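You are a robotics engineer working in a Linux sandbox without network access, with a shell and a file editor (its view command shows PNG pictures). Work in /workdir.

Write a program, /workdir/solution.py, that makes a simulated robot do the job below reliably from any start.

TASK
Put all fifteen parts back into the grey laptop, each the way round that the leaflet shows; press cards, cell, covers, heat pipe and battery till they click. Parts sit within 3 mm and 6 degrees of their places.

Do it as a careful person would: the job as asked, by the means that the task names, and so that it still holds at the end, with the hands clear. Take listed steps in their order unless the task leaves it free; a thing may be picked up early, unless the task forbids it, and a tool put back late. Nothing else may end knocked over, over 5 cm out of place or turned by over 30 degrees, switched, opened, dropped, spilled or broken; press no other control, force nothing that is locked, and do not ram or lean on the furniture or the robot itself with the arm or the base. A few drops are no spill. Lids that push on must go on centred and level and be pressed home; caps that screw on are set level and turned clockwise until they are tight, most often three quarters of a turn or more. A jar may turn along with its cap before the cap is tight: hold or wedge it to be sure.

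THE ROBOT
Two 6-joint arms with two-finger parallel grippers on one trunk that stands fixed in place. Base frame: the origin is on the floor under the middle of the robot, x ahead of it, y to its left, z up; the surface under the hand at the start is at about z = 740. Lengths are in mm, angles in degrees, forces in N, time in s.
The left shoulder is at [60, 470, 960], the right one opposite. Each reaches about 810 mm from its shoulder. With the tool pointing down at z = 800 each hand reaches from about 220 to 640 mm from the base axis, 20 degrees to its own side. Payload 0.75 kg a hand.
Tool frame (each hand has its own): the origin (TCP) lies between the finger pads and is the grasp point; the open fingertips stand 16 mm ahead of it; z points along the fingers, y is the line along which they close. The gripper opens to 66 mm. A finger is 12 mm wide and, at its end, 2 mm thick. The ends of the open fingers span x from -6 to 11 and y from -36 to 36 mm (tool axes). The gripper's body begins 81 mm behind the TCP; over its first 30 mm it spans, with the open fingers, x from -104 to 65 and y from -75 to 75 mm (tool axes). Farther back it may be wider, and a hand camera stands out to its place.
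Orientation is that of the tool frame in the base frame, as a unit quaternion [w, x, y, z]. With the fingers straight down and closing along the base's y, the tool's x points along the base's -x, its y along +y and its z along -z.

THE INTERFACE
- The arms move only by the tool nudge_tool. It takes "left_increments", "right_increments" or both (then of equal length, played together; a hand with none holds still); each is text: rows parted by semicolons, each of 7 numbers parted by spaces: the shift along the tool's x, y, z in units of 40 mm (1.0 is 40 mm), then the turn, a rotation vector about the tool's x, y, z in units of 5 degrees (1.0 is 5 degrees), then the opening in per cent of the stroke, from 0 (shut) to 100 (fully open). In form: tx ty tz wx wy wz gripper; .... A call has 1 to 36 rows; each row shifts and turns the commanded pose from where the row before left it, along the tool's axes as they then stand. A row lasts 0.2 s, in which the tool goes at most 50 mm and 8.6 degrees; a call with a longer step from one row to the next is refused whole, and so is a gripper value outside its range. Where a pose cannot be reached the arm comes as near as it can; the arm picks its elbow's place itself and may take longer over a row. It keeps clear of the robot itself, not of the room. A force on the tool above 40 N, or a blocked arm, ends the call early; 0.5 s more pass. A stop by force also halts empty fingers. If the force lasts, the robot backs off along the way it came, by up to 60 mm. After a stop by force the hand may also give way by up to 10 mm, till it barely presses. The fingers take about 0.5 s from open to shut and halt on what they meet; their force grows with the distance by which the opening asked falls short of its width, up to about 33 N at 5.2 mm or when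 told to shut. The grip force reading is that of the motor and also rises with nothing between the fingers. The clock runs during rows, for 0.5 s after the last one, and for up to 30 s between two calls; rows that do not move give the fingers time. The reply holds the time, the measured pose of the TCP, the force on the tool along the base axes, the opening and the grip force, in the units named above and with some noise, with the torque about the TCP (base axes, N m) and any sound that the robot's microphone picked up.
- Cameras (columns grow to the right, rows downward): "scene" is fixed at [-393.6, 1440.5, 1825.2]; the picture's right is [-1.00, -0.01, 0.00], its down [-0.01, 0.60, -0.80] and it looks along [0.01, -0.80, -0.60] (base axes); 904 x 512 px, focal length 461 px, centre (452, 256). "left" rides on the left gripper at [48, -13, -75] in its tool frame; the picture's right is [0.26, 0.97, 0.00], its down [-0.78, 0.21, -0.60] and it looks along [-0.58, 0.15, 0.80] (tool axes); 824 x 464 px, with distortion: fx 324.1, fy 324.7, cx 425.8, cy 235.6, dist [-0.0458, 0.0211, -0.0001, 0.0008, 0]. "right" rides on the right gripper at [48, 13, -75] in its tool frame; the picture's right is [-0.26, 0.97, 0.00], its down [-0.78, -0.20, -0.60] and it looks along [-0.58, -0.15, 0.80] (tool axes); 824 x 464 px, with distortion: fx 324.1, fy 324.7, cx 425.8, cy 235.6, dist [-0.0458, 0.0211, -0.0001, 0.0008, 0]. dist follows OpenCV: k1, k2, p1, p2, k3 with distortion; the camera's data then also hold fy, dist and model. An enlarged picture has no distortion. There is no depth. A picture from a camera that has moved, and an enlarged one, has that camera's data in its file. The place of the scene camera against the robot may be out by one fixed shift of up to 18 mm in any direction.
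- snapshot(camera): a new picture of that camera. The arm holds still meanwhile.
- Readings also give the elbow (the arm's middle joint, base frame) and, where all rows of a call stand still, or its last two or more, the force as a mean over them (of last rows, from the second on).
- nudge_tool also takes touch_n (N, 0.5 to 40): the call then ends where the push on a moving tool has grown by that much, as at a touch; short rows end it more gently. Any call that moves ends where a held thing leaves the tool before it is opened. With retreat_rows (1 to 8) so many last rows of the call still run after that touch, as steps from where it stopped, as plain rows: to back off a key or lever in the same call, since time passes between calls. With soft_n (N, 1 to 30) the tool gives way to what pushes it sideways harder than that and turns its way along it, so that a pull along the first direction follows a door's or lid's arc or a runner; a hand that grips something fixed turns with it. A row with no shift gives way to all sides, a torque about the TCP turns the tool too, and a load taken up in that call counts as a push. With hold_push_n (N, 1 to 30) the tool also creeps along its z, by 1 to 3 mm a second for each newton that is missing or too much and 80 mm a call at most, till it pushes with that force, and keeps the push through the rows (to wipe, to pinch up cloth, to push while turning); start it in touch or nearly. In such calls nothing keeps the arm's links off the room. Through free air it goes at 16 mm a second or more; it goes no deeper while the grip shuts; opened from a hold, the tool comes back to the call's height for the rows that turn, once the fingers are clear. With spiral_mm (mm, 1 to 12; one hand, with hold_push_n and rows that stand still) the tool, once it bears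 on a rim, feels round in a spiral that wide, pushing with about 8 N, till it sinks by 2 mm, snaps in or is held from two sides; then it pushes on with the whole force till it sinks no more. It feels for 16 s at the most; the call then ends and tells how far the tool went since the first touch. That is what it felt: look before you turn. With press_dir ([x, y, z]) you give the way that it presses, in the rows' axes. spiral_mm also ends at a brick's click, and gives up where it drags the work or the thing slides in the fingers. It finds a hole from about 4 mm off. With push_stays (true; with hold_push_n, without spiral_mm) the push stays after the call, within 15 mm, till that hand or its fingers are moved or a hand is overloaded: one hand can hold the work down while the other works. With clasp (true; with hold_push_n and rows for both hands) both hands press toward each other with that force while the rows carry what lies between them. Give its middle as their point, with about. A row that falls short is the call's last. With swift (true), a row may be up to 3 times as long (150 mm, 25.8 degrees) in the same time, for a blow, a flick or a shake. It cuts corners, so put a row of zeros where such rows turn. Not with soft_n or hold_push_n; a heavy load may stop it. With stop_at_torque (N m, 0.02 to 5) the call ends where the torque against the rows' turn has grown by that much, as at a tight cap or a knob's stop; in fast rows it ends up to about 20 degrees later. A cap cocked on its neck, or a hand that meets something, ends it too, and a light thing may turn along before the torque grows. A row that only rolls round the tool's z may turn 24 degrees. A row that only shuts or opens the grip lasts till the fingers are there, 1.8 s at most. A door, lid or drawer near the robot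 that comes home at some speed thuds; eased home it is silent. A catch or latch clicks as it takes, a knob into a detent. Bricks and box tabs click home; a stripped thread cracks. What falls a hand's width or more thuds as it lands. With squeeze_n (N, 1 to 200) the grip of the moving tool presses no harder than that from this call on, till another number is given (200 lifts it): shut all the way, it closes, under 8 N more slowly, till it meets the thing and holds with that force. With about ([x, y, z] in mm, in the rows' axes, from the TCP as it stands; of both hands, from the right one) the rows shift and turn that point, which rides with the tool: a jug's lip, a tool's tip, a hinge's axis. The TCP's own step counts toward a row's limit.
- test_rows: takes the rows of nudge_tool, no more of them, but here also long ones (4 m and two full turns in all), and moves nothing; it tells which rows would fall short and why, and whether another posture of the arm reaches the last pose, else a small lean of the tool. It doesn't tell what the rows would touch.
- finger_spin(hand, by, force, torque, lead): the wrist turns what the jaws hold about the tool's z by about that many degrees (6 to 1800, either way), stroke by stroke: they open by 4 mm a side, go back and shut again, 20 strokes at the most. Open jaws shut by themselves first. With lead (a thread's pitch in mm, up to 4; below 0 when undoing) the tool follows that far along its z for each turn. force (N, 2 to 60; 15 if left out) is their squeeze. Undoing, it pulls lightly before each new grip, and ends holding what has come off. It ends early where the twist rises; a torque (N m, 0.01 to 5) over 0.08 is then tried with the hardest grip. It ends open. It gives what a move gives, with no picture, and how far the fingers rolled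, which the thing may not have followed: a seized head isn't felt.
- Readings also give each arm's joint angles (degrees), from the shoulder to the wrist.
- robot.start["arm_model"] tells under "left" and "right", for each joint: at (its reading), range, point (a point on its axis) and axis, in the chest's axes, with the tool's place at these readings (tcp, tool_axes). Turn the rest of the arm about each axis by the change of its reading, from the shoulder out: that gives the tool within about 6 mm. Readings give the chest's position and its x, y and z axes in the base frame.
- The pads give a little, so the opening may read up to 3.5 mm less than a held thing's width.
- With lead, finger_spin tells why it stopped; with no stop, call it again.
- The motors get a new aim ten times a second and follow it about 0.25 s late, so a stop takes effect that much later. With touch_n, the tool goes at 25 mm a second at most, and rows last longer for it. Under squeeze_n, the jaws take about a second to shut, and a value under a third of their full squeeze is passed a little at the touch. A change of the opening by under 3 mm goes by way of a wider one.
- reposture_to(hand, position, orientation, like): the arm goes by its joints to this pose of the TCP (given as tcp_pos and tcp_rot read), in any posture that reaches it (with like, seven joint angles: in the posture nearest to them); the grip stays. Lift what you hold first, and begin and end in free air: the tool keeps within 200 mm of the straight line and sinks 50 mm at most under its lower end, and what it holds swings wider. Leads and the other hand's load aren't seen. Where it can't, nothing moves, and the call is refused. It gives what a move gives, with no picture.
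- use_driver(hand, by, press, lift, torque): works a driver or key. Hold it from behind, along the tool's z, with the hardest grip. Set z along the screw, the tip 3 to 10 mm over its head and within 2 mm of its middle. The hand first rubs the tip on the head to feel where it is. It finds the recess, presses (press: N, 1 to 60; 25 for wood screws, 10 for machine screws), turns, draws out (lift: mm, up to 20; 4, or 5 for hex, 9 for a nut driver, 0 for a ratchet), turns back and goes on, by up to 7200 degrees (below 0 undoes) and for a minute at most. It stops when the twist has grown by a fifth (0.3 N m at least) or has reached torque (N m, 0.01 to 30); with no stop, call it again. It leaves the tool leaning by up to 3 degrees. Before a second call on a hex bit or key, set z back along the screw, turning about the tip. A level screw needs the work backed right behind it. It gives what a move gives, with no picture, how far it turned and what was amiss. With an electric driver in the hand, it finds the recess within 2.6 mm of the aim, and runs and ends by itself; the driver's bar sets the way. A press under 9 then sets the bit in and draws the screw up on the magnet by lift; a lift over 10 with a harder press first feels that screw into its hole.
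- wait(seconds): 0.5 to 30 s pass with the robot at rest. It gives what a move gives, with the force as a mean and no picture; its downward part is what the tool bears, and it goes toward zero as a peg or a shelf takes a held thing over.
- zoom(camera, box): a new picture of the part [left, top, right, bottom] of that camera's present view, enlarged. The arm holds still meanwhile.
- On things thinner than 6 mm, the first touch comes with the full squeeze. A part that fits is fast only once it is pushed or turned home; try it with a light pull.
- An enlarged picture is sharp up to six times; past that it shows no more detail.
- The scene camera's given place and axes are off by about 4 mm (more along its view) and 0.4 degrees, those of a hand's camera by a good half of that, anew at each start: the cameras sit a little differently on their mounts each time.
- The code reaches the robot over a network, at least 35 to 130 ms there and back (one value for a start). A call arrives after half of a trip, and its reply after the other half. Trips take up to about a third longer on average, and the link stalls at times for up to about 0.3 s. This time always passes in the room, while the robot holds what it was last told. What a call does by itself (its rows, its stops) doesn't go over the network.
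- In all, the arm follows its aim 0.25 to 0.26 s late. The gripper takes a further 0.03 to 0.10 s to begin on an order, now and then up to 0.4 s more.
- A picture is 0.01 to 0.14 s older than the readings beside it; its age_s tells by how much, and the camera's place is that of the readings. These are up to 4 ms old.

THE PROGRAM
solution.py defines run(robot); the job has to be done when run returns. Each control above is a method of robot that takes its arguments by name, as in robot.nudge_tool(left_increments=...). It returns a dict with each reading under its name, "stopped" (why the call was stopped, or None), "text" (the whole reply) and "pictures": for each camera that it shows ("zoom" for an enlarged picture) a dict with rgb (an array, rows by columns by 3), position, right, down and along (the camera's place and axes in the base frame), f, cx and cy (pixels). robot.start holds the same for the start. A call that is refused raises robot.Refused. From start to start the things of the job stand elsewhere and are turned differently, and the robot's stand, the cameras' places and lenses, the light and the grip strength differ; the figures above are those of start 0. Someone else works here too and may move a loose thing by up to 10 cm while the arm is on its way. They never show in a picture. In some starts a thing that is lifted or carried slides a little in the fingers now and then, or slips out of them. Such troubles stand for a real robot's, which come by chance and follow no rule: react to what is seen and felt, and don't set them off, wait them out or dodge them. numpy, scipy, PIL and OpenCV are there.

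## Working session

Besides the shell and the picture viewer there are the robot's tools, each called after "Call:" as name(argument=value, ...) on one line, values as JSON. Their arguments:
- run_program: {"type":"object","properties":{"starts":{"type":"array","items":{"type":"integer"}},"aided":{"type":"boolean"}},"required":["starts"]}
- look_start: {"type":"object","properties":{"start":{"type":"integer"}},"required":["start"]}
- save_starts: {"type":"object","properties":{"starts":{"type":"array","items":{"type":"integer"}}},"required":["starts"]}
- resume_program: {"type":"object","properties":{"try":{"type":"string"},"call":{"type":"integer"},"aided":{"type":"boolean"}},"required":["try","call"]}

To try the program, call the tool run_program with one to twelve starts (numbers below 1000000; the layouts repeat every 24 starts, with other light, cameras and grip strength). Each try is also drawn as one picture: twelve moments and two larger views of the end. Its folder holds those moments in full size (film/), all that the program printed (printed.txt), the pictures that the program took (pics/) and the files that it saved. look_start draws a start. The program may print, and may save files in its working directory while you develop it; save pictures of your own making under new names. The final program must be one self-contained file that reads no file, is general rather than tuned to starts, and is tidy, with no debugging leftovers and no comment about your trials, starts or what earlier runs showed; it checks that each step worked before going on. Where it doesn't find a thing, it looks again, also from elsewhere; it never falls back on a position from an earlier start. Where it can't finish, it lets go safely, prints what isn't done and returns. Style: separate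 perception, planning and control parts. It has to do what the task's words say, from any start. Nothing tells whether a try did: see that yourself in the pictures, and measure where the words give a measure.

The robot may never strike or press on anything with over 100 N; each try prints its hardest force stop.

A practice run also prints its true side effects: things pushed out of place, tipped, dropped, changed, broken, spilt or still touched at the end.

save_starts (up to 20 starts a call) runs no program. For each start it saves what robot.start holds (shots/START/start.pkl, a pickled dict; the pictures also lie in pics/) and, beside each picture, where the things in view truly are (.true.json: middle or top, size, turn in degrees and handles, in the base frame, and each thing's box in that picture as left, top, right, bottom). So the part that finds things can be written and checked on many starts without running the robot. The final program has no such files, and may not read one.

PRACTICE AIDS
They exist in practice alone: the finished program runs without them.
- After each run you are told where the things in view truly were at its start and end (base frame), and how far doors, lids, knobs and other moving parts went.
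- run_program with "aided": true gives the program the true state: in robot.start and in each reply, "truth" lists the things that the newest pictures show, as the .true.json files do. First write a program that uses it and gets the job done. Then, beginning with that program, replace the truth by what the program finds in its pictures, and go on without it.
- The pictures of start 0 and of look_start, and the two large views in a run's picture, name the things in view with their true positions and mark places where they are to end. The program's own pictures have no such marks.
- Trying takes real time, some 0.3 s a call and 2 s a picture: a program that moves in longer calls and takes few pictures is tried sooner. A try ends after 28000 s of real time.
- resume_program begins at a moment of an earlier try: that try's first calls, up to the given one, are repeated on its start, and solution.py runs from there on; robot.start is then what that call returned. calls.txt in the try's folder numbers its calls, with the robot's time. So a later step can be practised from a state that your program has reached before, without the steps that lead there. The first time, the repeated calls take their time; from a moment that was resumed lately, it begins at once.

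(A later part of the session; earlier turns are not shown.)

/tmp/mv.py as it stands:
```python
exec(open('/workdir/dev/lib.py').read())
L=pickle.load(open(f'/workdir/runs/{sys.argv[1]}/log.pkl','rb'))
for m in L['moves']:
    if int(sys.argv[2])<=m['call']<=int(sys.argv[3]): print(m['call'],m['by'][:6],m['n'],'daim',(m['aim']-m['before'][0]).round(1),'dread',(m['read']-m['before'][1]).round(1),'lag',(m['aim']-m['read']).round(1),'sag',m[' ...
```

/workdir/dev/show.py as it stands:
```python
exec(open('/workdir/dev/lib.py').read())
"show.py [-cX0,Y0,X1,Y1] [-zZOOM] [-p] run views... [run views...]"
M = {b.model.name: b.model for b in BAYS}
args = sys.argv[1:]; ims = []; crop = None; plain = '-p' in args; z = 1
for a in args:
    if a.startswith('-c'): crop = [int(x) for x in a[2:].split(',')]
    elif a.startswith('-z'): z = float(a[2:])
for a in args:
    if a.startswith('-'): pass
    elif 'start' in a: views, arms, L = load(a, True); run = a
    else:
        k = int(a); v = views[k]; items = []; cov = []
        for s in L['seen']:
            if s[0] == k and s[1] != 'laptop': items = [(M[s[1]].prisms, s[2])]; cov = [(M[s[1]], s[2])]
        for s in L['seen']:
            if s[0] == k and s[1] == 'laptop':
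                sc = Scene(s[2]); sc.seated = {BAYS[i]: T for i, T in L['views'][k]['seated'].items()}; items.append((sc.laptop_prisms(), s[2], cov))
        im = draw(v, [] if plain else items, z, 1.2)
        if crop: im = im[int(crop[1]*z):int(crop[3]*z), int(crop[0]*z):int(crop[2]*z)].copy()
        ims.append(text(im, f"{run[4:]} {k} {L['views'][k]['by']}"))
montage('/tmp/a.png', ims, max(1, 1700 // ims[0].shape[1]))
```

Call:
run_program(starts=[57,58,59,60,63,64,65,66,67,68,69,70])

```text
start 57: the program ran to its end; ended at 760 s after 528 calls; force stops 0; side effects: none; picture: runs/019_start57/film.png
truly, at the start (base frame, mm): laptop touchpad middle [396.0, 358.0, 754.0], turned -91.0 degrees; laptop speaker middle [656.0, 218.0, 745.0], turned -112.0 degrees; laptop speaker middle [673.0, -429.0, 748.0], turned -113.0 degrees; cooling fan middle [539.0, 362.0, 749.0], turned 143.0 degrees; cooling fan middle [521.0, -419.0, 749.0], turned -73.0 degrees; green memory module middle [470.0, -303.0, 754.0], turned -96.0 degrees; green memory module middle [455.0, -406.0, 754.0], turned -100.0 degrees; black drive card middle [476.0, 360.0, 754.0], turned -89.0 degrees; white wireless card middle [541.0, 221.0, 754.0], turned -91.0 degrees; clock cell middle [542.0, 286.0, 754.0], turned -91.0 degrees; red port board middle [617.0, -377.0, 756.0], turned -95.0 degrees; copper heat pipe middle [302.0, 0.0, 754.0], turned -85.0 degrees; blue heat spreader middle [474.0, 247.0, 754.0], turned -93.0 degrees; perforated shield middle [330.0, -422.0, 747.0], turned -77.0 degrees; slim battery middle [310.0, 304.0, 749.0], turned -91.0 degrees; wide parts board middle [430.0, 302.0, 746.0], turned -91.0 degrees
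truly, at the end (base frame, mm): laptop touchpad middle [425.0, -20.0, 751.0], turned -90.0 degrees; laptop speaker middle [423.0, 116.0, 754.0], turned -90.0 degrees; laptop speaker middle [423.0, -156.0, 754.0], turned 90.0 degrees; cooling fan middle [561.0, 100.0, 753.0], turned -90.0 degrees; cooling fan middle [561.0, -140.0, 753.0], turned -90.0 degrees; black drive card middle [479.0, 84.0, 755.0], turned -90.0 degrees; white wireless card middle [479.0, -66.0, 755.0], turned -89.0 degrees; clock cell middle [479.0, -6.0, 755.0], turned 156.0 degrees; red port board middle [485.0, -161.0, 758.0], turned -90.0 degrees; copper heat pipe middle [579.0, -20.0, 755.0], turned -91.0 degrees; blue heat spreader middle [479.0, 88.0, 760.0], turned -90.0 degrees; perforated shield middle [523.0, -20.0, 755.0], turned 90.0 degrees; slim battery middle [425.0, -20.0, 759.0], turned -90.0 degrees; narrow parts board middle [494.0, -359.0, 746.0], turned -98.0 degrees; folded blue t-shirt middle [475.0, 793.0, 769.0], turned -89.0 degrees; folded grey t-shirt middle [471.0, 783.0, 749.0], turned -91.0 degrees
91 speaker: the speaker is no longer where it was
539 shield: stopped in row 16 (right hand): the held thing left the tool; the commanded pose is now the measured o
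760 all fifteen parts are fitted

start 58: the program ran to its end; ended at 798 s after 583 calls; force stops 0; side effects: none; picture: runs/019_start58/film.png
truly, at the start (base frame, mm): laptop touchpad middle [425.0, 457.0, 754.0], turned -90.0 degrees; laptop speaker middle [737.0, 385.0, 745.0], turned 15.0 degrees; laptop speaker middle [579.0, -448.0, 745.0], turned 78.0 degrees; cooling fan middle [439.0, 315.0, 749.0], turned -162.0 degrees; cooling fan middle [275.0, -172.0, 749.0], turned -119.0 degrees; green memory module middle [406.0, -221.0, 754.0], turned -87.0 degrees; green memory module middle [408.0, -325.0, 754.0], turned -91.0 degrees; black drive card middle [505.0, 460.0, 754.0], turned -88.0 degrees; white wireless card middle [573.0, 323.0, 754.0], turned -90.0 degrees; clock cell middle [572.0, 388.0, 754.0], turned -90.0 degrees; red port board middle [564.0, -269.0, 756.0], turned -86.0 degrees; copper heat pipe middle [309.0, 52.0, 754.0], turned -85.0 degrees; blue heat spreader middle [505.0, 347.0, 754.0], turned -92.0 degrees; perforated shield middle [314.0, -325.0, 749.0], turned -72.0 degrees; slim battery middle [339.0, 478.0, 749.0], turned -97.0 degrees; pipe rest middle [315.0, 52.0, 747.0], turned -85.0 degrees
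truly, at the end (base frame, mm): laptop touchpad middle [424.0, 30.0, 751.0], turned -90.0 degrees; laptop speaker middle [422.0, 166.0, 754.0], turned -90.0 degrees; laptop speaker middle [423.0, -106.0, 754.0], turned 90.0 degrees; cooling fan middle [560.0, 150.0, 753.0], turned -90.0 degrees; cooling fan middle [561.0, -90.0, 753.0], turned -90.0 degrees; black drive card middle [478.0, 134.0, 755.0], turned -90.0 degrees; white wireless card middle [479.0, -16.0, 755.0], turned -90.0 degrees; clock cell middle [479.0, 44.0, 755.0], turned 87.0 degrees; red port board middle [485.0, -111.0, 758.0], turned -89.0 degrees; copper heat pipe middle [579.0, 31.0, 755.0], turned -89.0 degrees; blue heat spreader middle [478.0, 138.0, 760.0], turned 90.0 degrees; perforated shield middle [523.0, 30.0, 755.0], turned 90.0 degrees; slim battery middle [425.0, 30.0, 759.0], turned -90.0 degrees; wide parts board middle [460.0, 402.0, 746.0], turned -90.0 degrees; touchpad bracket middle [415.0, -830.0, 756.0], turned -92.0 degrees; narrow parts board middle [439.0, -272.0, 746.0], turned -89.0 degrees
326 memory module: the fingers missed the memory module
686 the fan seems to have shifted
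798 all fifteen parts are fitted

start 59: the program ran to its end; ended at 690 s after 522 calls; force stops 0; side effects: none; picture: runs/019_start59/film.png
truly, at the start (base frame, mm): laptop touchpad middle [410.0, 442.0, 754.0], turned -105.0 degrees; laptop speaker middle [564.0, 374.0, 750.0], turned 71.0 degrees; laptop speaker middle [223.0, -265.0, 748.0], turned -80.0 degrees; cooling fan middle [379.0, 326.0, 749.0], turned -101.0 degrees; cooling fan middle [605.0, -395.0, 744.0], turned -101.0 degrees; green memory module middle [368.0, -233.0, 754.0], turned -88.0 degrees; green memory module middle [368.0, -337.0, 754.0], turned -92.0 degrees; black drive card middle [488.0, 424.0, 754.0], turned -103.0 degrees; white wireless card middle [517.0, 273.0, 754.0], turned -105.0 degrees; clock cell middle [534.0, 336.0, 754.0], turned -105.0 degrees; red port board middle [525.0, -285.0, 756.0], turned -87.0 degrees; copper heat pipe middle [262.0, 43.0, 754.0], turned -83.0 degrees; blue heat spreader middle [459.0, 315.0, 754.0], turned -107.0 degrees; perforated shield middle [305.0, -248.0, 749.0], turned 86.0 degrees; slim battery middle [275.0, 375.0, 749.0], turned 78.0 degrees; wide parts board middle [430.0, 380.0, 746.0], turned -105.0 degrees
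truly, at the end (base frame, mm): laptop touchpad middle [375.0, 30.0, 751.0], turned -90.0 degrees; laptop speaker middle [372.0, 166.0, 754.0], turned 90.0 degrees; laptop speaker middle [372.0, -106.0, 754.0], turned -90.0 degrees; cooling fan middle [510.0, 150.0, 753.0], turned -90.0 degrees; cooling fan middle [510.0, -90.0, 753.0], turned -90.0 degrees; black drive card middle [429.0, 134.0, 755.0], turned -90.0 degrees; white wireless card middle [429.0, -16.0, 755.0], turned -90.0 degrees; clock cell middle [429.0, 44.0, 755.0], turned 64.0 degrees; red port board middle [435.0, -111.0, 758.0], turned -91.0 degrees; copper heat pipe middle [529.0, 30.0, 755.0], turned -90.0 degrees; blue heat spreader middle [429.0, 138.0, 760.0], turned -91.0 degrees; perforated shield middle [473.0, 30.0, 755.0], turned -90.0 degrees; slim battery middle [375.0, 30.0, 759.0], turned -90.0 degrees; wide parts board middle [430.0, 380.0, 746.0], turned -105.0 degrees; narrow parts board middle [400.0, -285.0, 746.0], turned -90.0 degrees; folded blue t-shirt middle [425.0, 843.0, 769.0], turned -89.0 degrees
690 all fifteen parts are fitted

start 60: the program ran to its end; ended at 747 s after 545 calls; force stops 0; side effects: none; picture: runs/019_start60/film.png
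truly, at the start (base frame, mm): laptop touchpad middle [415.0, 460.0, 754.0], turned -90.0 degrees; laptop speaker middle [597.0, 521.0, 750.0], turned -47.0 degrees; laptop speaker middle [581.0, -211.0, 750.0], turned -65.0 degrees; cooling fan middle [714.0, 381.0, 744.0], turned -100.0 degrees; cooling fan middle [501.0, -407.0, 747.0], turned -90.0 degrees; green memory module middle [496.0, -221.0, 754.0], turned -92.0 degrees; green memory module middle [489.0, -325.0, 754.0], turned -96.0 degrees; black drive card middle [495.0, 463.0, 754.0], turned -88.0 degrees; white wireless card middle [562.0, 325.0, 754.0], turned -90.0 degrees; clock cell middle [562.0, 390.0, 754.0], turned -90.0 degrees; red port board middle [649.0, -284.0, 756.0], turned -91.0 degrees; copper heat pipe middle [320.0, 101.0, 754.0], turned -91.0 degrees; blue heat spreader middle [495.0, 350.0, 754.0], turned -92.0 degrees; perforated shield middle [410.0, -211.0, 749.0], turned 77.0 degrees; slim battery middle [309.0, 466.0, 749.0], turned 84.0 degrees; pipe rest middle [326.0, 101.0, 747.0], turned -91.0 degrees
truly, at the end (base frame, mm): laptop touchpad middle [424.0, 80.0, 751.0], turned -90.0 degrees; laptop speaker middle [423.0, 216.0, 754.0], turned 90.0 degrees; laptop speaker middle [423.0, -56.0, 754.0], turned -90.0 degrees; cooling fan middle [561.0, 200.0, 753.0], turned -90.0 degrees; cooling fan middle [561.0, -40.0, 753.0], turned -90.0 degrees; black drive card middle [479.0, 184.0, 755.0], turned -90.0 degrees; white wireless card middle [479.0, 34.0, 755.0], turned -90.0 degrees; clock cell middle [479.0, 94.0, 755.0], turned 76.0 degrees; red port board middle [485.0, -61.0, 758.0], turned -90.0 degrees; copper heat pipe middle [579.0, 80.0, 755.0],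 turned -90.0 degrees; blue heat spreader middle [479.0, 188.0, 760.0], turned -91.0 degrees; perforated shield middle [523.0, 80.0, 755.0], turned -90.0 degrees; slim battery middle [425.0, 80.0, 759.0], turned -90.0 degrees; wide parts board middle [450.0, 405.0, 746.0], turned -90.0 degrees; touchpad bracket middle [415.0, -780.0, 756.0], turned -92.0 degrees; parts board middle [460.0, -780.0, 746.0], turned -90.0 degrees
747 all fifteen parts are fitted

start 63: the program ran to its end; ended at 760 s after 522 calls; force stops 0; side effects: none; picture: runs/019_start63/film.png
truly, at the start (base frame, mm): laptop touchpad middle [415.0, 460.0, 754.0], turned -90.0 degrees; laptop speaker middle [679.0, 346.0, 745.0], turned 78.0 degrees; laptop speaker middle [287.0, -264.0, 748.0], turned -143.0 degrees; cooling fan middle [399.0, 306.0, 749.0], turned -19.0 degrees; cooling fan middle [562.0, -165.0, 749.0], turned -124.0 degrees; green memory module middle [422.0, -227.0, 754.0], turned -77.0 degrees; black drive card middle [495.0, 463.0, 754.0], turned -88.0 degrees; white wireless card middle [562.0, 325.0, 754.0], turned -90.0 degrees; clock cell middle [562.0, 390.0, 754.0], turned -90.0 degrees; red port board middle [586.0, -247.0, 756.0], turned -76.0 degrees; copper heat pipe middle [314.0, 94.0, 754.0], turned -88.0 degrees; blue heat spreader middle [495.0, 350.0, 754.0], turned -92.0 degrees; perforated shield middle [586.0, -348.0, 749.0], turned 156.0 degrees; slim battery middle [282.0, 457.0, 748.0], turned -87.0 degrees; pipe rest middle [320.0, 94.0, 747.0], turned -88.0 degrees; grey laptop middle [498.0, 80.0, 750.0], turned -90.0 degrees
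truly, at the end (base frame, mm): laptop touchpad middle [425.0, 81.0, 751.0], turned -90.0 degrees; laptop speaker middle [422.0, 217.0, 754.0], turned -90.0 degrees; laptop speaker middle [422.0, -56.0, 754.0], turned 90.0 degrees; cooling fan middle [560.0, 201.0, 753.0], turned -90.0 degrees; cooling fan middle [561.0, -40.0, 753.0], turned -90.0 degrees; black drive card middle [479.0, 184.0, 755.0], turned -90.0 degrees; white wireless card middle [479.0, 34.0, 755.0], turned -90.0 degrees; clock cell middle [479.0, 94.0, 755.0], turned 78.0 degrees; red port board middle [485.0, -61.0, 758.0], turned -90.0 degrees; copper heat pipe middle [579.0, 80.0, 755.0], turned -90.0 degrees; blue heat spreader middle [479.0, 188.0, 760.0], turned -90.0 degrees; perforated shield middle [523.0, 80.0, 755.0], turned -90.0 degrees; slim battery middle [425.0, 80.0, 759.0], turned -90.0 degrees; wide parts board middle [450.0, 405.0, 746.0], turned -90.0 degrees; touchpad bracket middle [415.0, -780.0, 756.0], turned -92.0 degrees; parts board middle [460.0, -780.0, 746.0], turned -90.0 degrees
760 all fifteen parts are fitted

start 64: the program ran to its end; ended at 1535 s after 909 calls; force stops 0; side effects: none; picture: runs/019_start64/film.png
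truly, at the start (base frame, mm): laptop touchpad middle [358.0, 402.0, 754.0], turned -88.0 degrees; laptop speaker middle [282.0, 515.0, 745.0], turned -57.0 degrees; laptop speaker middle [213.0, -217.0, 748.0], turned 158.0 degrees; cooling fan middle [696.0, 237.0, 744.0], turned 52.0 degrees; cooling fan middle [610.0, -224.0, 744.0], turned 169.0 degrees; green memory module middle [355.0, -242.0, 754.0], turned -88.0 degrees; green memory module middle [355.0, -346.0, 754.0], turned -92.0 degrees; black drive card middle [438.0, 408.0, 754.0], turned -86.0 degrees; white wireless card middle [510.0, 273.0, 754.0], turned -88.0 degrees; clock cell middle [507.0, 338.0, 754.0], turned -88.0 degrees; red port board middle [512.0, -295.0, 756.0], turned -87.0 degrees; copper heat pipe middle [255.0, 41.0, 754.0], turned -84.0 degrees; blue heat spreader middle [442.0, 295.0, 754.0], turned -90.0 degrees; perforated shield middle [264.0, -390.0, 749.0], turned -82.0 degrees; slim battery middle [275.0, 344.0, 749.0], turned -88.0 degrees; wide parts board middle [395.0, 348.0, 746.0], turned -88.0 degrees
truly, at the end (base frame, mm): laptop touchpad middle [375.0, 30.0, 751.0], turned -90.0 degrees; laptop speaker middle [374.0, 166.0, 754.0], turned 90.0 degrees; laptop speaker middle [373.0, -107.0, 754.0], turned 90.0 degrees; cooling fan middle [511.0, 150.0, 753.0], turned -90.0 degrees; cooling fan middle [511.0, -90.0, 753.0], turned -90.0 degrees; black drive card middle [429.0, 134.0, 755.0], turned -90.0 degrees; white wireless card middle [429.0, -16.0, 755.0], turned -88.0 degrees; clock cell middle [429.0, 44.0, 755.0], turned -28.0 degrees; red port board middle [435.0, -111.0, 758.0], turned -90.0 degrees; copper heat pipe middle [286.0, 26.0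, 762.0], turned 128.0 degrees; blue heat spreader middle [429.0, 138.0, 760.0], turned -90.0 degrees; perforated shield middle [473.0, 30.0, 755.0], turned -90.0 degrees; slim battery middle [377.0, 30.0, 761.0], turned -91.0 degrees; wide parts board middle [395.0, 348.0, 746.0], turned -88.0 degrees; narrow parts board middle [387.0, -294.0, 746.0], turned -90.0 degrees; folded blue t-shirt middle [425.0, 843.0, 769.0], turned -89.0 degrees
639 heat pipe: the heat pipe cannot be set down as it is held
668 heat pipe: the heat pipe cannot be set down as it is held
679 looking round: stopped in row 12 (right hand): the held thing left the tool; the commanded pose is now the mea
700 heat pipe: the heat pipe is not where it should be
827 no heat pipe is in sight
927 battery: stopped in row 4 (right hand): the held thing left the tool; the commanded pose is now the measured o
1067 no battery is in sight
1083 the touchpad seems to have shifted
1086 touchpad: the touchpad is no longer where it was
1223 no touchpad is in sight
1345 no touchpad is in sight
1378 heat pipe: the fingers missed the heat pipe
1532 no heat pipe is in sight
1535 not fitted: touchpad, heat pipe, battery

start 65: the program ran to its end; ended at 764 s after 527 calls; force stops 0; side effects: none; picture: runs/019_start65/film.png
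truly, at the start (base frame, mm): laptop touchpad middle [409.0, 300.0, 754.0], turned -93.0 degrees; laptop speaker middle [551.0, 423.0, 745.0], turned 158.0 degrees; laptop speaker middle [394.0, -566.0, 745.0], turned -56.0 degrees; cooling fan middle [414.0, 461.0, 744.0], turned -126.0 degrees; cooling fan middle [533.0, -512.0, 747.0], turned 12.0 degrees; green memory module middle [438.0, -320.0, 754.0], turned -91.0 degrees; green memory module middle [433.0, -424.0, 754.0], turned -95.0 degrees; black drive card middle [489.0, 299.0, 754.0], turned -91.0 degrees; white wireless card middle [549.0, 158.0, 754.0], turned -93.0 degrees; clock cell middle [553.0, 223.0, 754.0], turned -93.0 degrees; copper heat pipe middle [287.0, -45.0, 754.0], turned -88.0 degrees; blue heat spreader middle [484.0, 186.0, 754.0], turned -95.0 degrees; perforated shield middle [301.0, -300.0, 747.0], turned -101.0 degrees; slim battery middle [316.0, 256.0, 749.0], turned 74.0 degrees; pipe rest middle [293.0, -45.0, 747.0], turned -88.0 degrees; grey laptop middle [498.0, -70.0, 750.0], turned -90.0 degrees
truly, at the end (base frame, mm): laptop touchpad middle [424.0, -70.0, 751.0], turned -90.0 degrees; laptop speaker middle [422.0, 67.0, 754.0], turned -90.0 degrees; laptop speaker middle [422.0, -206.0, 754.0], turned -90.0 degrees; cooling fan middle [560.0, 50.0, 753.0], turned -90.0 degrees; cooling fan middle [560.0, -190.0, 753.0], turned -90.0 degrees; black drive card middle [478.0, 34.0, 755.0], turned -90.0 degrees; white wireless card middle [478.0, -116.0, 755.0], turned -90.0 degrees; clock cell middle [478.0, -56.0, 755.0], turned 156.0 degrees; red port board middle [484.0, -211.0, 758.0], turned -90.0 degrees; copper heat pipe middle [578.0, -70.0, 755.0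], turned -90.0 degrees; blue heat spreader middle [478.0, 38.0, 760.0], turned -90.0 degrees; perforated shield middle [522.0, -70.0, 755.0], turned 90.0 degrees; slim battery middle [424.0, -70.0, 759.0], turned -90.0 degrees; narrow parts board middle [468.0, -374.0, 746.0], turned -93.0 degrees; folded blue t-shirt middle [475.0, 743.0, 769.0], turned -89.0 degrees; folded grey t-shirt middle [471.0, 733.0, 749.0], turned -91.0 degrees
617 the fan seems to have shifted
702 battery: stopped in row 35 (left hand): the held thing left the tool; the commanded pose is now the measured o
764 all fifteen parts are fitted

start 66: the program ran to its end; ended at 780 s after 546 calls; force stops 0; side effects: none; picture: runs/019_start66/film.png
truly, at the start (base frame, mm): laptop touchpad middle [367.0, 467.0, 754.0], turned -96.0 degrees; laptop speaker middle [529.0, 491.0, 750.0], turned 113.0 degrees; laptop speaker middle [498.0, -182.0, 750.0], turned 63.0 degrees; cooling fan middle [565.0, 311.0, 748.0], turned -84.0 degrees; cooling fan middle [713.0, -190.0, 744.0], turned 92.0 degrees; green memory module middle [348.0, -200.0, 754.0], turned -89.0 degrees; green memory module middle [346.0, -304.0, 754.0], turned -93.0 degrees; black drive card middle [447.0, 462.0, 754.0], turned -94.0 degrees; white wireless card middle [499.0, 317.0, 754.0], turned -96.0 degrees; clock cell middle [506.0, 382.0, 754.0], turned -96.0 degrees; red port board middle [504.0, -256.0, 756.0], turned -88.0 degrees; copper heat pipe middle [263.0, 98.0, 754.0], turned -92.0 degrees; blue heat spreader middle [435.0, 349.0, 754.0], turned -98.0 degrees; perforated shield middle [276.0, -375.0, 748.0], turned -85.0 degrees; slim battery middle [277.0, 421.0, 749.0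], turned -96.0 degrees; pipe rest middle [269.0, 97.0, 747.0], turned -92.0 degrees
truly, at the end (base frame, mm): laptop touchpad middle [375.0, 80.0, 751.0], turned -90.0 degrees; laptop speaker middle [373.0, 217.0, 754.0], turned -90.0 degrees; laptop speaker middle [373.0, -56.0, 754.0], turned -91.0 degrees; cooling fan middle [511.0, 201.0, 753.0], turned -90.0 degrees; cooling fan middle [511.0, -40.0, 753.0], turned -90.0 degrees; black drive card middle [429.0, 184.0, 755.0], turned -90.0 degrees; white wireless card middle [429.0, 34.0, 755.0], turned -90.0 degrees; clock cell middle [429.0, 94.0, 755.0], turned -29.0 degrees; red port board middle [435.0, -61.0, 758.0], turned -90.0 degrees; copper heat pipe middle [529.0, 80.0, 755.0], turned -90.0 degrees; blue heat spreader middle [429.0, 188.0, 760.0], turned -90.0 degrees; perforated shield middle [473.0, 80.0, 755.0], turned 90.0 degrees; slim battery middle [375.0, 80.0, 759.0], turned -90.0 degrees; wide parts board middle [396.0, 408.0, 746.0], turned -96.0 degrees; green touchpad middle [455.0, -780.0, 754.0], turned -87.0 degrees; touchpad bracket middle [365.0, -780.0, 756.0], turned -92.0 degrees
241 fan: the fan is no longer where it was
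780 all fifteen parts are fitted

start 67: the program ran to its end; ended at 711 s after 516 calls; force stops 0; side effects: none; picture: runs/019_start67/film.png
truly, at the start (base frame, mm): laptop touchpad middle [496.0, 466.0, 754.0], turned -101.0 degrees; laptop speaker middle [675.0, 168.0, 745.0], turned -164.0 degrees; laptop speaker middle [599.0, -167.0, 745.0], turned 89.0 degrees; cooling fan middle [474.0, 348.0, 749.0], turned -97.0 degrees; cooling fan middle [538.0, -472.0, 748.0], turned 122.0 degrees; green memory module middle [424.0, -267.0, 754.0], turned -100.0 degrees; green memory module middle [403.0, -369.0, 754.0], turned -104.0 degrees; black drive card middle [575.0, 454.0, 754.0], turned -99.0 degrees; white wireless card middle [616.0, 306.0, 754.0], turned -101.0 degrees; clock cell middle [628.0, 370.0, 754.0], turned -101.0 degrees; red port board middle [568.0, -349.0, 756.0], turned -99.0 degrees; copper heat pipe middle [307.0, 52.0, 754.0], turned -83.0 degrees; blue heat spreader middle [555.0, 343.0, 754.0], turned -103.0 degrees; perforated shield middle [322.0, -255.0, 749.0], turned -103.0 degrees; slim battery middle [402.0, 427.0, 749.0], turned -101.0 degrees; pipe rest middle [313.0, 53.0, 747.0], turned -83.0 degrees
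truly, at the end (base frame, mm): laptop touchpad middle [425.0, 30.0, 751.0], turned -90.0 degrees; laptop speaker middle [423.0, 166.0, 754.0], turned -90.0 degrees; laptop speaker middle [423.0, -106.0, 754.0], turned 90.0 degrees; cooling fan middle [561.0, 150.0, 753.0], turned -90.0 degrees; cooling fan middle [561.0, -91.0, 753.0], turned -90.0 degrees; black drive card middle [479.0, 134.0, 755.0], turned -90.0 degrees; white wireless card middle [479.0, -16.0, 755.0], turned -90.0 degrees; clock cell middle [479.0, 44.0, 755.0], turned -139.0 degrees; red port board middle [485.0, -111.0, 758.0], turned -90.0 degrees; copper heat pipe middle [579.0, 30.0, 755.0], turned -90.0 degrees; blue heat spreader middle [479.0, 138.0, 760.0], turned 90.0 degrees; perforated shield middle [523.0, 30.0, 755.0], turned 90.0 degrees; slim battery middle [425.0, 30.0, 759.0], turned -90.0 degrees; wide parts board middle [520.0, 405.0, 746.0], turned -101.0 degrees; narrow parts board middle [445.0, -324.0, 746.0], turned -102.0 degrees; touchpad bracket middle [415.0, -830.0, 756.0], turned -92.0 degrees
711 all fifteen parts are fitted

start 68: the program ran to its end; ended at 833 s after 594 calls; force stops 0; side effects: none; picture: runs/019_start68/film.png
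truly, at the start (base frame, mm): laptop touchpad middle [373.0, 412.0, 754.0], turned -77.0 degrees; laptop speaker middle [539.0, 493.0, 750.0], turned -90.0 degrees; laptop speaker middle [458.0, -256.0, 750.0], turned 155.0 degrees; cooling fan middle [394.0, 307.0, 749.0], turned 28.0 degrees; cooling fan middle [451.0, -458.0, 748.0], turned -179.0 degrees; green memory module middle [388.0, -285.0, 754.0], turned -88.0 degrees; green memory module middle [388.0, -389.0, 754.0], turned -92.0 degrees; black drive card middle [450.0, 433.0, 754.0], turned -75.0 degrees; white wireless card middle [546.0, 313.0, 754.0], turned -77.0 degrees; clock cell middle [532.0, 377.0, 754.0], turned -77.0 degrees; red port board middle [545.0, -338.0, 756.0], turned -87.0 degrees; copper heat pipe middle [265.0, 6.0, 754.0], turned -91.0 degrees; blue heat spreader middle [475.0, 323.0, 754.0], turned -79.0 degrees; perforated shield middle [257.0, -377.0, 748.0], turned 82.0 degrees; slim battery middle [302.0, 340.0, 749.0], turned -77.0 degrees; pipe rest middle [271.0, 6.0, 747.0], turned -91.0 degrees
truly, at the end (base frame, mm): laptop touchpad middle [375.0, 30.0, 751.0], turned -90.0 degrees; laptop speaker middle [373.0, 166.0, 754.0], turned 90.0 degrees; laptop speaker middle [373.0, -106.0, 754.0], turned 90.0 degrees; cooling fan middle [511.0, 150.0, 753.0], turned -90.0 degrees; cooling fan middle [511.0, -90.0, 753.0], turned -90.0 degrees; black drive card middle [429.0, 134.0, 755.0], turned -90.0 degrees; white wireless card middle [429.0, -16.0, 755.0], turned -91.0 degrees; clock cell middle [429.0, 44.0, 755.0], turned -11.0 degrees; red port board middle [435.0, -111.0, 758.0], turned -90.0 degrees; copper heat pipe middle [529.0, 30.0, 755.0],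 turned -90.0 degrees; blue heat spreader middle [429.0, 138.0, 760.0], turned 90.0 degrees; perforated shield middle [473.0, 30.0, 755.0], turned -90.0 degrees; slim battery middle [375.0, 30.0, 759.0], turned -90.0 degrees; wide parts board middle [419.0, 366.0, 746.0], turned -77.0 degrees; narrow parts board middle [420.0, -337.0, 746.0], turned -90.0 degrees; folded blue t-shirt middle [425.0, 843.0, 769.0], turned -89.0 degrees
832 all fifteen parts are fitted

start 69: the program ran to its end; ended at 733 s after 534 calls; force stops 0; side effects: none; picture: runs/019_start69/film.png
truly, at the start (base frame, mm): laptop touchpad middle [434.0, 483.0, 754.0], turned -74.0 degrees; laptop speaker middle [618.0, 536.0, 750.0], turned -136.0 degrees; laptop speaker middle [497.0, -179.0, 750.0], turned 109.0 degrees; cooling fan middle [470.0, 391.0, 749.0], turned 46.0 degrees; cooling fan middle [691.0, -272.0, 744.0], turned 84.0 degrees; green memory module middle [418.0, -183.0, 754.0], turned -88.0 degrees; green memory module middle [418.0, -287.0, 754.0], turned -92.0 degrees; black drive card middle [510.0, 508.0, 754.0], turned -72.0 degrees; white wireless card middle [612.0, 393.0, 754.0], turned -74.0 degrees; clock cell middle [594.0, 455.0, 754.0], turned -74.0 degrees; red port board middle [575.0, -235.0, 756.0], turned -87.0 degrees; copper heat pipe middle [317.0, 66.0, 754.0], turned -95.0 degrees; blue heat spreader middle [541.0, 399.0, 754.0], turned -76.0 degrees; perforated shield middle [324.0, -192.0, 749.0], turned 52.0 degrees; slim battery middle [367.0, 407.0, 749.0], turned -74.0 degrees; pipe rest middle [323.0, 66.0, 747.0], turned -95.0 degrees
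truly, at the end (base frame, mm): laptop touchpad middle [425.0, 80.0, 751.0], turned -90.0 degrees; laptop speaker middle [423.0, 216.0, 754.0], turned 90.0 degrees; laptop speaker middle [423.0, -56.0, 754.0], turned 90.0 degrees; cooling fan middle [561.0, 200.0, 753.0], turned -90.0 degrees; cooling fan middle [561.0, -40.0, 753.0], turned -90.0 degrees; black drive card middle [479.0, 184.0, 755.0], turned -90.0 degrees; white wireless card middle [479.0, 34.0, 755.0], turned -90.0 degrees; clock cell middle [479.0, 94.0, 755.0], turned -88.0 degrees; red port board middle [485.0, -61.0, 758.0], turned -90.0 degrees; copper heat pipe middle [579.0, 80.0, 755.0], turned -89.0 degrees; blue heat spreader middle [479.0, 188.0, 760.0], turned -90.0 degrees; perforated shield middle [523.0, 80.0, 755.0], turned -90.0 degrees; slim battery middle [425.0, 80.0, 759.0], turned -90.0 degrees; wide parts board middle [483.0, 440.0, 746.0], turned -74.0 degrees; touchpad bracket middle [415.0, -780.0, 756.0], turned -92.0 degrees; parts board middle [460.0, -780.0, 746.0], turned -90.0 degrees
732 all fifteen parts are fitted

start 70: the program ran to its end; ended at 830 s after 569 calls; force stops 0; side effects: none; picture: runs/019_start70/film.png
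truly, at the start (base frame, mm): laptop touchpad middle [365.0, 360.0, 754.0], turned -90.0 degrees; laptop speaker middle [590.0, 272.0, 745.0], turned 1.0 degrees; laptop speaker middle [483.0, -484.0, 748.0], turned 133.0 degrees; cooling fan middle [365.0, 240.0, 749.0], turned -86.0 degrees; cooling fan middle [679.0, -372.0, 744.0], turned 172.0 degrees; green memory module middle [357.0, -304.0, 754.0], turned -85.0 degrees; green memory module middle [363.0, -408.0, 754.0], turned -89.0 degrees; black drive card middle [445.0, 363.0, 754.0], turned -88.0 degrees; white wireless card middle [512.0, 225.0, 754.0], turned -90.0 degrees; clock cell middle [512.0, 290.0, 754.0], turned -90.0 degrees; red port board middle [517.0, -347.0, 756.0], turned -84.0 degrees; copper heat pipe middle [256.0, -58.0, 754.0], turned -88.0 degrees; blue heat spreader middle [445.0, 250.0, 754.0], turned -92.0 degrees; perforated shield middle [253.0, -438.0, 749.0], turned 64.0 degrees; slim battery middle [230.0, 296.0, 748.0], turned -96.0 degrees; pipe rest middle [262.0, -58.0, 747.0], turned -88.0 degrees
truly, at the end (base frame, mm): laptop touchpad middle [374.0, -20.0, 751.0], turned -90.0 degrees; laptop speaker middle [372.0, 116.0, 754.0], turned 90.0 degrees; laptop speaker middle [373.0, -156.0, 754.0], turned 90.0 degrees; cooling fan middle [511.0, 100.0, 753.0], turned -90.0 degrees; cooling fan middle [510.0, -140.0, 753.0], turned -90.0 degrees; black drive card middle [428.0, 84.0, 755.0], turned -90.0 degrees; white wireless card middle [428.0, -66.0, 755.0], turned -90.0 degrees; clock cell middle [428.0, -6.0, 755.0], turned 73.0 degrees; red port board middle [434.0, -161.0, 758.0], turned -89.0 degrees; copper heat pipe middle [528.0, -20.0, 755.0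], turned -90.0 degrees; blue heat spreader middle [428.0, 88.0, 760.0], turned -90.0 degrees; perforated shield middle [472.0, -20.0, 755.0], turned -90.0 degrees; slim battery middle [374.0, -20.0, 759.0], turned -90.0 degrees; narrow parts board middle [392.0, -354.0, 746.0], turned -87.0 degrees; folded blue t-shirt middle [425.0, 793.0, 769.0], turned -89.0 degrees; folded grey t-shirt middle [421.0, 783.0, 749.0], turned -91.0 degrees
766 battery: row 2 (row 2: the arm would meet the robot's body; short by 8.0 mm and 0.0 degrees)
830 all fifteen parts are fitted
```

```bash
cd /workdir; f=runs/019_start64/notes.txt; awk '$1>595 && $1<715' $f | cut -c1-190
```

```text
 595.9 #422     inhand 122 0.93 617 [-0.15 -0.18  0.86] [-0.71 -0.24  0.51] at [442.6 292.9 780.8] tilt 0.7
 595.9 #422   held gap 21.0 tip in part [[-3.5, 0.2, -0.5], [6.2, 0.1, 1.9]] turn [-0.6  0.  -0.7]
 598.8 #424     inhand 123 0.94 617 [-0.04 -0.04 -0.1 ] [-0.34 -0.25 -0.  ] at [422.7 140.2 778.6] tilt 1.2
 598.8 #424     laptop 123 0.76 887 [ 0.3  -1.79  0.29] [ 0.3   0.01 -0.  ] z 753.2
 598.8 #424   land at [-108.7  -15.7    6.7] 0 standoff -0.1
 600.7 #426     inhand 124 0.95 617 [-0.    0.02  0.24] [-0.24  0.15 -0.01] at [430.8 133.4 767. ] tilt 0.8
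 600.7 #426     laptop 124 0.74 859 [-0.05  0.61 -0.78] [ 0.64  0.21 -0.  ] z 752.4
 600.7 #426     off [2.7  3.12 7.63] [-0.1  -0.83 -0.07]
 603.4 #428     creep 2 [-1.6  1.7 -1.6  0.5 -0.5  0.1] -> [ 0.2  0.2 -0.3  0.3 -0.8  0.3] 0.4
 604.7 #429     heard snap stopped None nudge_tool
 604.7 #429   landed [ 0.24  0.49 -0.34] [-0.68 -0.25  0.11] latched
 607.8 #432     sight 125 0.97 676 [ 0.22 -0.24  0.14] [-0.21 -0.28 -0.15] at [428.1 135.9 759.5] tilt 0.4
 607.8 #432     laptop 125 0.76 963 [ 0.32 -0.18  0.88] [ 0.28 -0.12  0.  ] z 753.3
 607.8 #432   LIES heat spreader [ 0.08  0.06 -0.2 ] [ 0.16  0.06 -0.26] latched
 607.8 #432 == done 12
 610.3 #434     sight 126 0.93 424 [-0.78  1.29  0.08] [-0.52  0.28 -0.29] at [509.1 148.8 751.2] tilt 0.3
 610.3 #434     laptop 126 0.84 1728 [-1.31  1.42 -0.95] [-0.37 -0.22  0.  ] z 752.4
 610.3 #434   LIES fan [0.12 0.53 1.98] [ 0.13  0.37 -0.28] latched
 613.4 #436     sight 127 0.94 442 [2.29 1.8  0.46] [ 0.46  0.03 -0.02] at [508.6 -91.1 750.6] tilt 0.2
 613.4 #436     laptop 127 0.82 790 [2.53 1.54 0.65] [-0.3   0.59  0.  ] z 753.0
 613.4 #436   LIES fan [-0.3  -0.11  1.42] [ 0.39 -0.78  0.05] latched
 613.4 #436 == bay 13 heat pipe state 14
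 613.4 #436 PICK heat pipe [243.  42. 752.] right cost 3.3 pitch 32 spin 0 width 10 at [22.  0.  7.]
 624.0 #439     sight 128 0.89 254 [ 0.72 -0.02  0.98] [-0.42 -0.92 -0.2 ] at [244.   42.2 753. ] tilt 1.0
 625.5 #441     sight 129 0.87 209 [0.32 0.1  0.05] [-0.23  0.11  0.27] at [244.3  42.3 753. ] tilt 1.0
 626.8 #442     creep 1 [ 2.6  0.1  3.3  0.7  0.2 -0.1] -> [ 0.8 -0.2  2.6  0.3  0.1  0. ] 1.0
 628.0 #444     sight 130 0.92 211 [-0.22  0.06 -0.16] [-0.08  0.27  0.17] at [244.1  42.3 752.9] tilt 0.9
 631.4 #447     creep 3 [ 0.3  1.5  1.3  0.9 -0.2  0.4] -> [-1.7 -2.8 -2.4 -0.1  0.3 -0.3] 5.9
 634.5 #450     inhand 131 0.92 174 [-0.19 -0.96 -3.38] [ -1.42 -10.45   0.3 ] at [247.3  40.  770.6] tilt 11.5
 634.5 #450   held gap 9.1 tip in part [[24.4, -0.1, 5.6], [17.0, -0.2, 12.3]] turn [  1.4 -10.5   0.5]
 638.7 #452     inhand 132 0.85 192 [-0.15 -1.   -2.85] [-0.64 -8.88 -0.17] at [376.6  38.2 784.9] tilt 8.8
 638.7 #452     laptop 132 0.83 1188 [-0.91  0.04  0.62] [0.38 0.25 0.  ] z 753.6
 638.7 #452 !! heat pipe: the heat pipe cannot be set down as it is held
 652.0 #455   refound laptop True [-1.07 -2.02 -2.6 ] -0.3
 667.6 #458     inhand 134 0.88 194 [-0.86 -0.56 -4.06] [-0.84 -8.07  1.  ] at [369.5  39.5 781.1] tilt 8.0
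 667.6 #458     laptop 134 0.81 1193 [1.05 1.91 2.4 ] [ 0.31  0.23 -0.  ] z 753.4
 667.6 #458 !! heat pipe: the heat pipe cannot be set down as it is held
 679.2 #460     heard None stopped stopped in row 12 (right hand): the held thing left the tool; the commanded pose is now the measured one nudge_tool
 679.2 #460 !! looking round: stopped in row 12 (right hand): the held thing left the tool; the commanded pose is now the measured one
 683.4 #463   refound laptop True [-0.67 -1.28 -2.08] -0.1
 699.8 #466     inhand 136 0.00 0 [0. 0. 0.] [0. 0. 0.] at [372.2  39.4 786.8] tilt 0.2
 699.8 #466 !! heat pipe: the heat pipe is not where it should be
 704.7 #469   discover [137] 1 [] missing ['heat pipe']
 707.7 #471   discover [138] 1 [] missing ['heat pipe']
 710.9 #473   discover [139] 1 [] missing ['heat pipe']
```

```bash
cd /workdir && export OMP_NUM_THREADS=1; python /tmp/mv.py 019_start64 443 451 | cut -c1-250; python dev/show.py 019_start64 130 131 132 135 137 138
```

```text
443 follow 2 daim [-0.2  2.4  0.4  3.  -1.  -3.2] dread [-0.2  1.3 -0.   1.8 -0.4 -1.7] lag [-0.3  0.9 -0.2  0.2 -0.3 -0.2] sag [-0.2 -0.2 -0.6 -1.2  0.2  1.6] q [ 63.  37. 102.  48.  21. 107.] [-4. -6.  6.]
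445 follow 1 daim [ 0.1 -1.4 -0.3  1.4 -0.3 -1.5] dread [-0.1 -0.  -0.2  2.6 -0.1 -2.7] lag [-0.1 -0.4 -0.2 -1.  -0.4  1. ] sag [-0.2 -0.4 -0.4 -0.  -0.   0.1] q [ 63.  37. 102.  50.  21. 104.] [-2. -4.  0.]
446 follow 1 daim [-0.1 -0.  -0.2 -2.6  0.8  2.2] dread [-0.  -0.  -0.4 -3.3  0.3  2.8] lag [-0.2 -0.4 -0.1 -0.4  0.1  0.4] sag [-0.2 -0.4 -0.4 -1.2 -0.2  1.3] q [ 63.  37. 101.  47.  21. 107.] [-5. -5. -2.]
447 follow 1 daim [-0.  -0.   0.4  1.8 -0.2 -1.6] dread [-0.1  0.   0.   1.9 -0.1 -2. ] lag [-0.1 -0.5  0.3 -0.5 -0.1  0.8] sag [-0.2 -0.4 -0.4 -0.1 -0.1  0.1] q [ 62.  37. 101.  49.  21. 105.] [ 3.  7. -4.]
448 set_op 0 daim [0. 0. 0. 0. 0. 0.] dread [ 0.1 -0.   0.  -0.5 -0.1  0.6] lag [-0.2 -0.4  0.3 -0.   0.1  0.2] sag [-0.2 -0.4  0.1 -0.7 -0.1  1.1] q [ 63.  37. 101.  48.  21. 106.] [4. 6. 0.]
449 follow 3 daim [ 0.  -4.3  0.1 -5.6  2.1  6.4] dread [-0.3 -2.9  0.  -4.9  2.3  5.7] lag [ 0.1 -1.8  0.4 -0.7 -0.2  0.9] sag [-0.2 -0.4  0.1 -0.7 -0.1  1.1] q [ 62.  34. 101.  43.  23. 112.] [  5.  10. -11.]
451 follow 7 daim [-14.    8.3  -8.7  23.1   2.7 -26.4] dread [-14.    5.9  -8.6  21.6   2.9 -24.7] lag [ 0.1  0.5  0.3  0.8 -0.4 -0.9] sag [-0.1 -0.5  0.1 -0.5 -0.4  0.6] q [48. 40. 93. 65. 26. 87.] [ -9. -10.   7.]
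```

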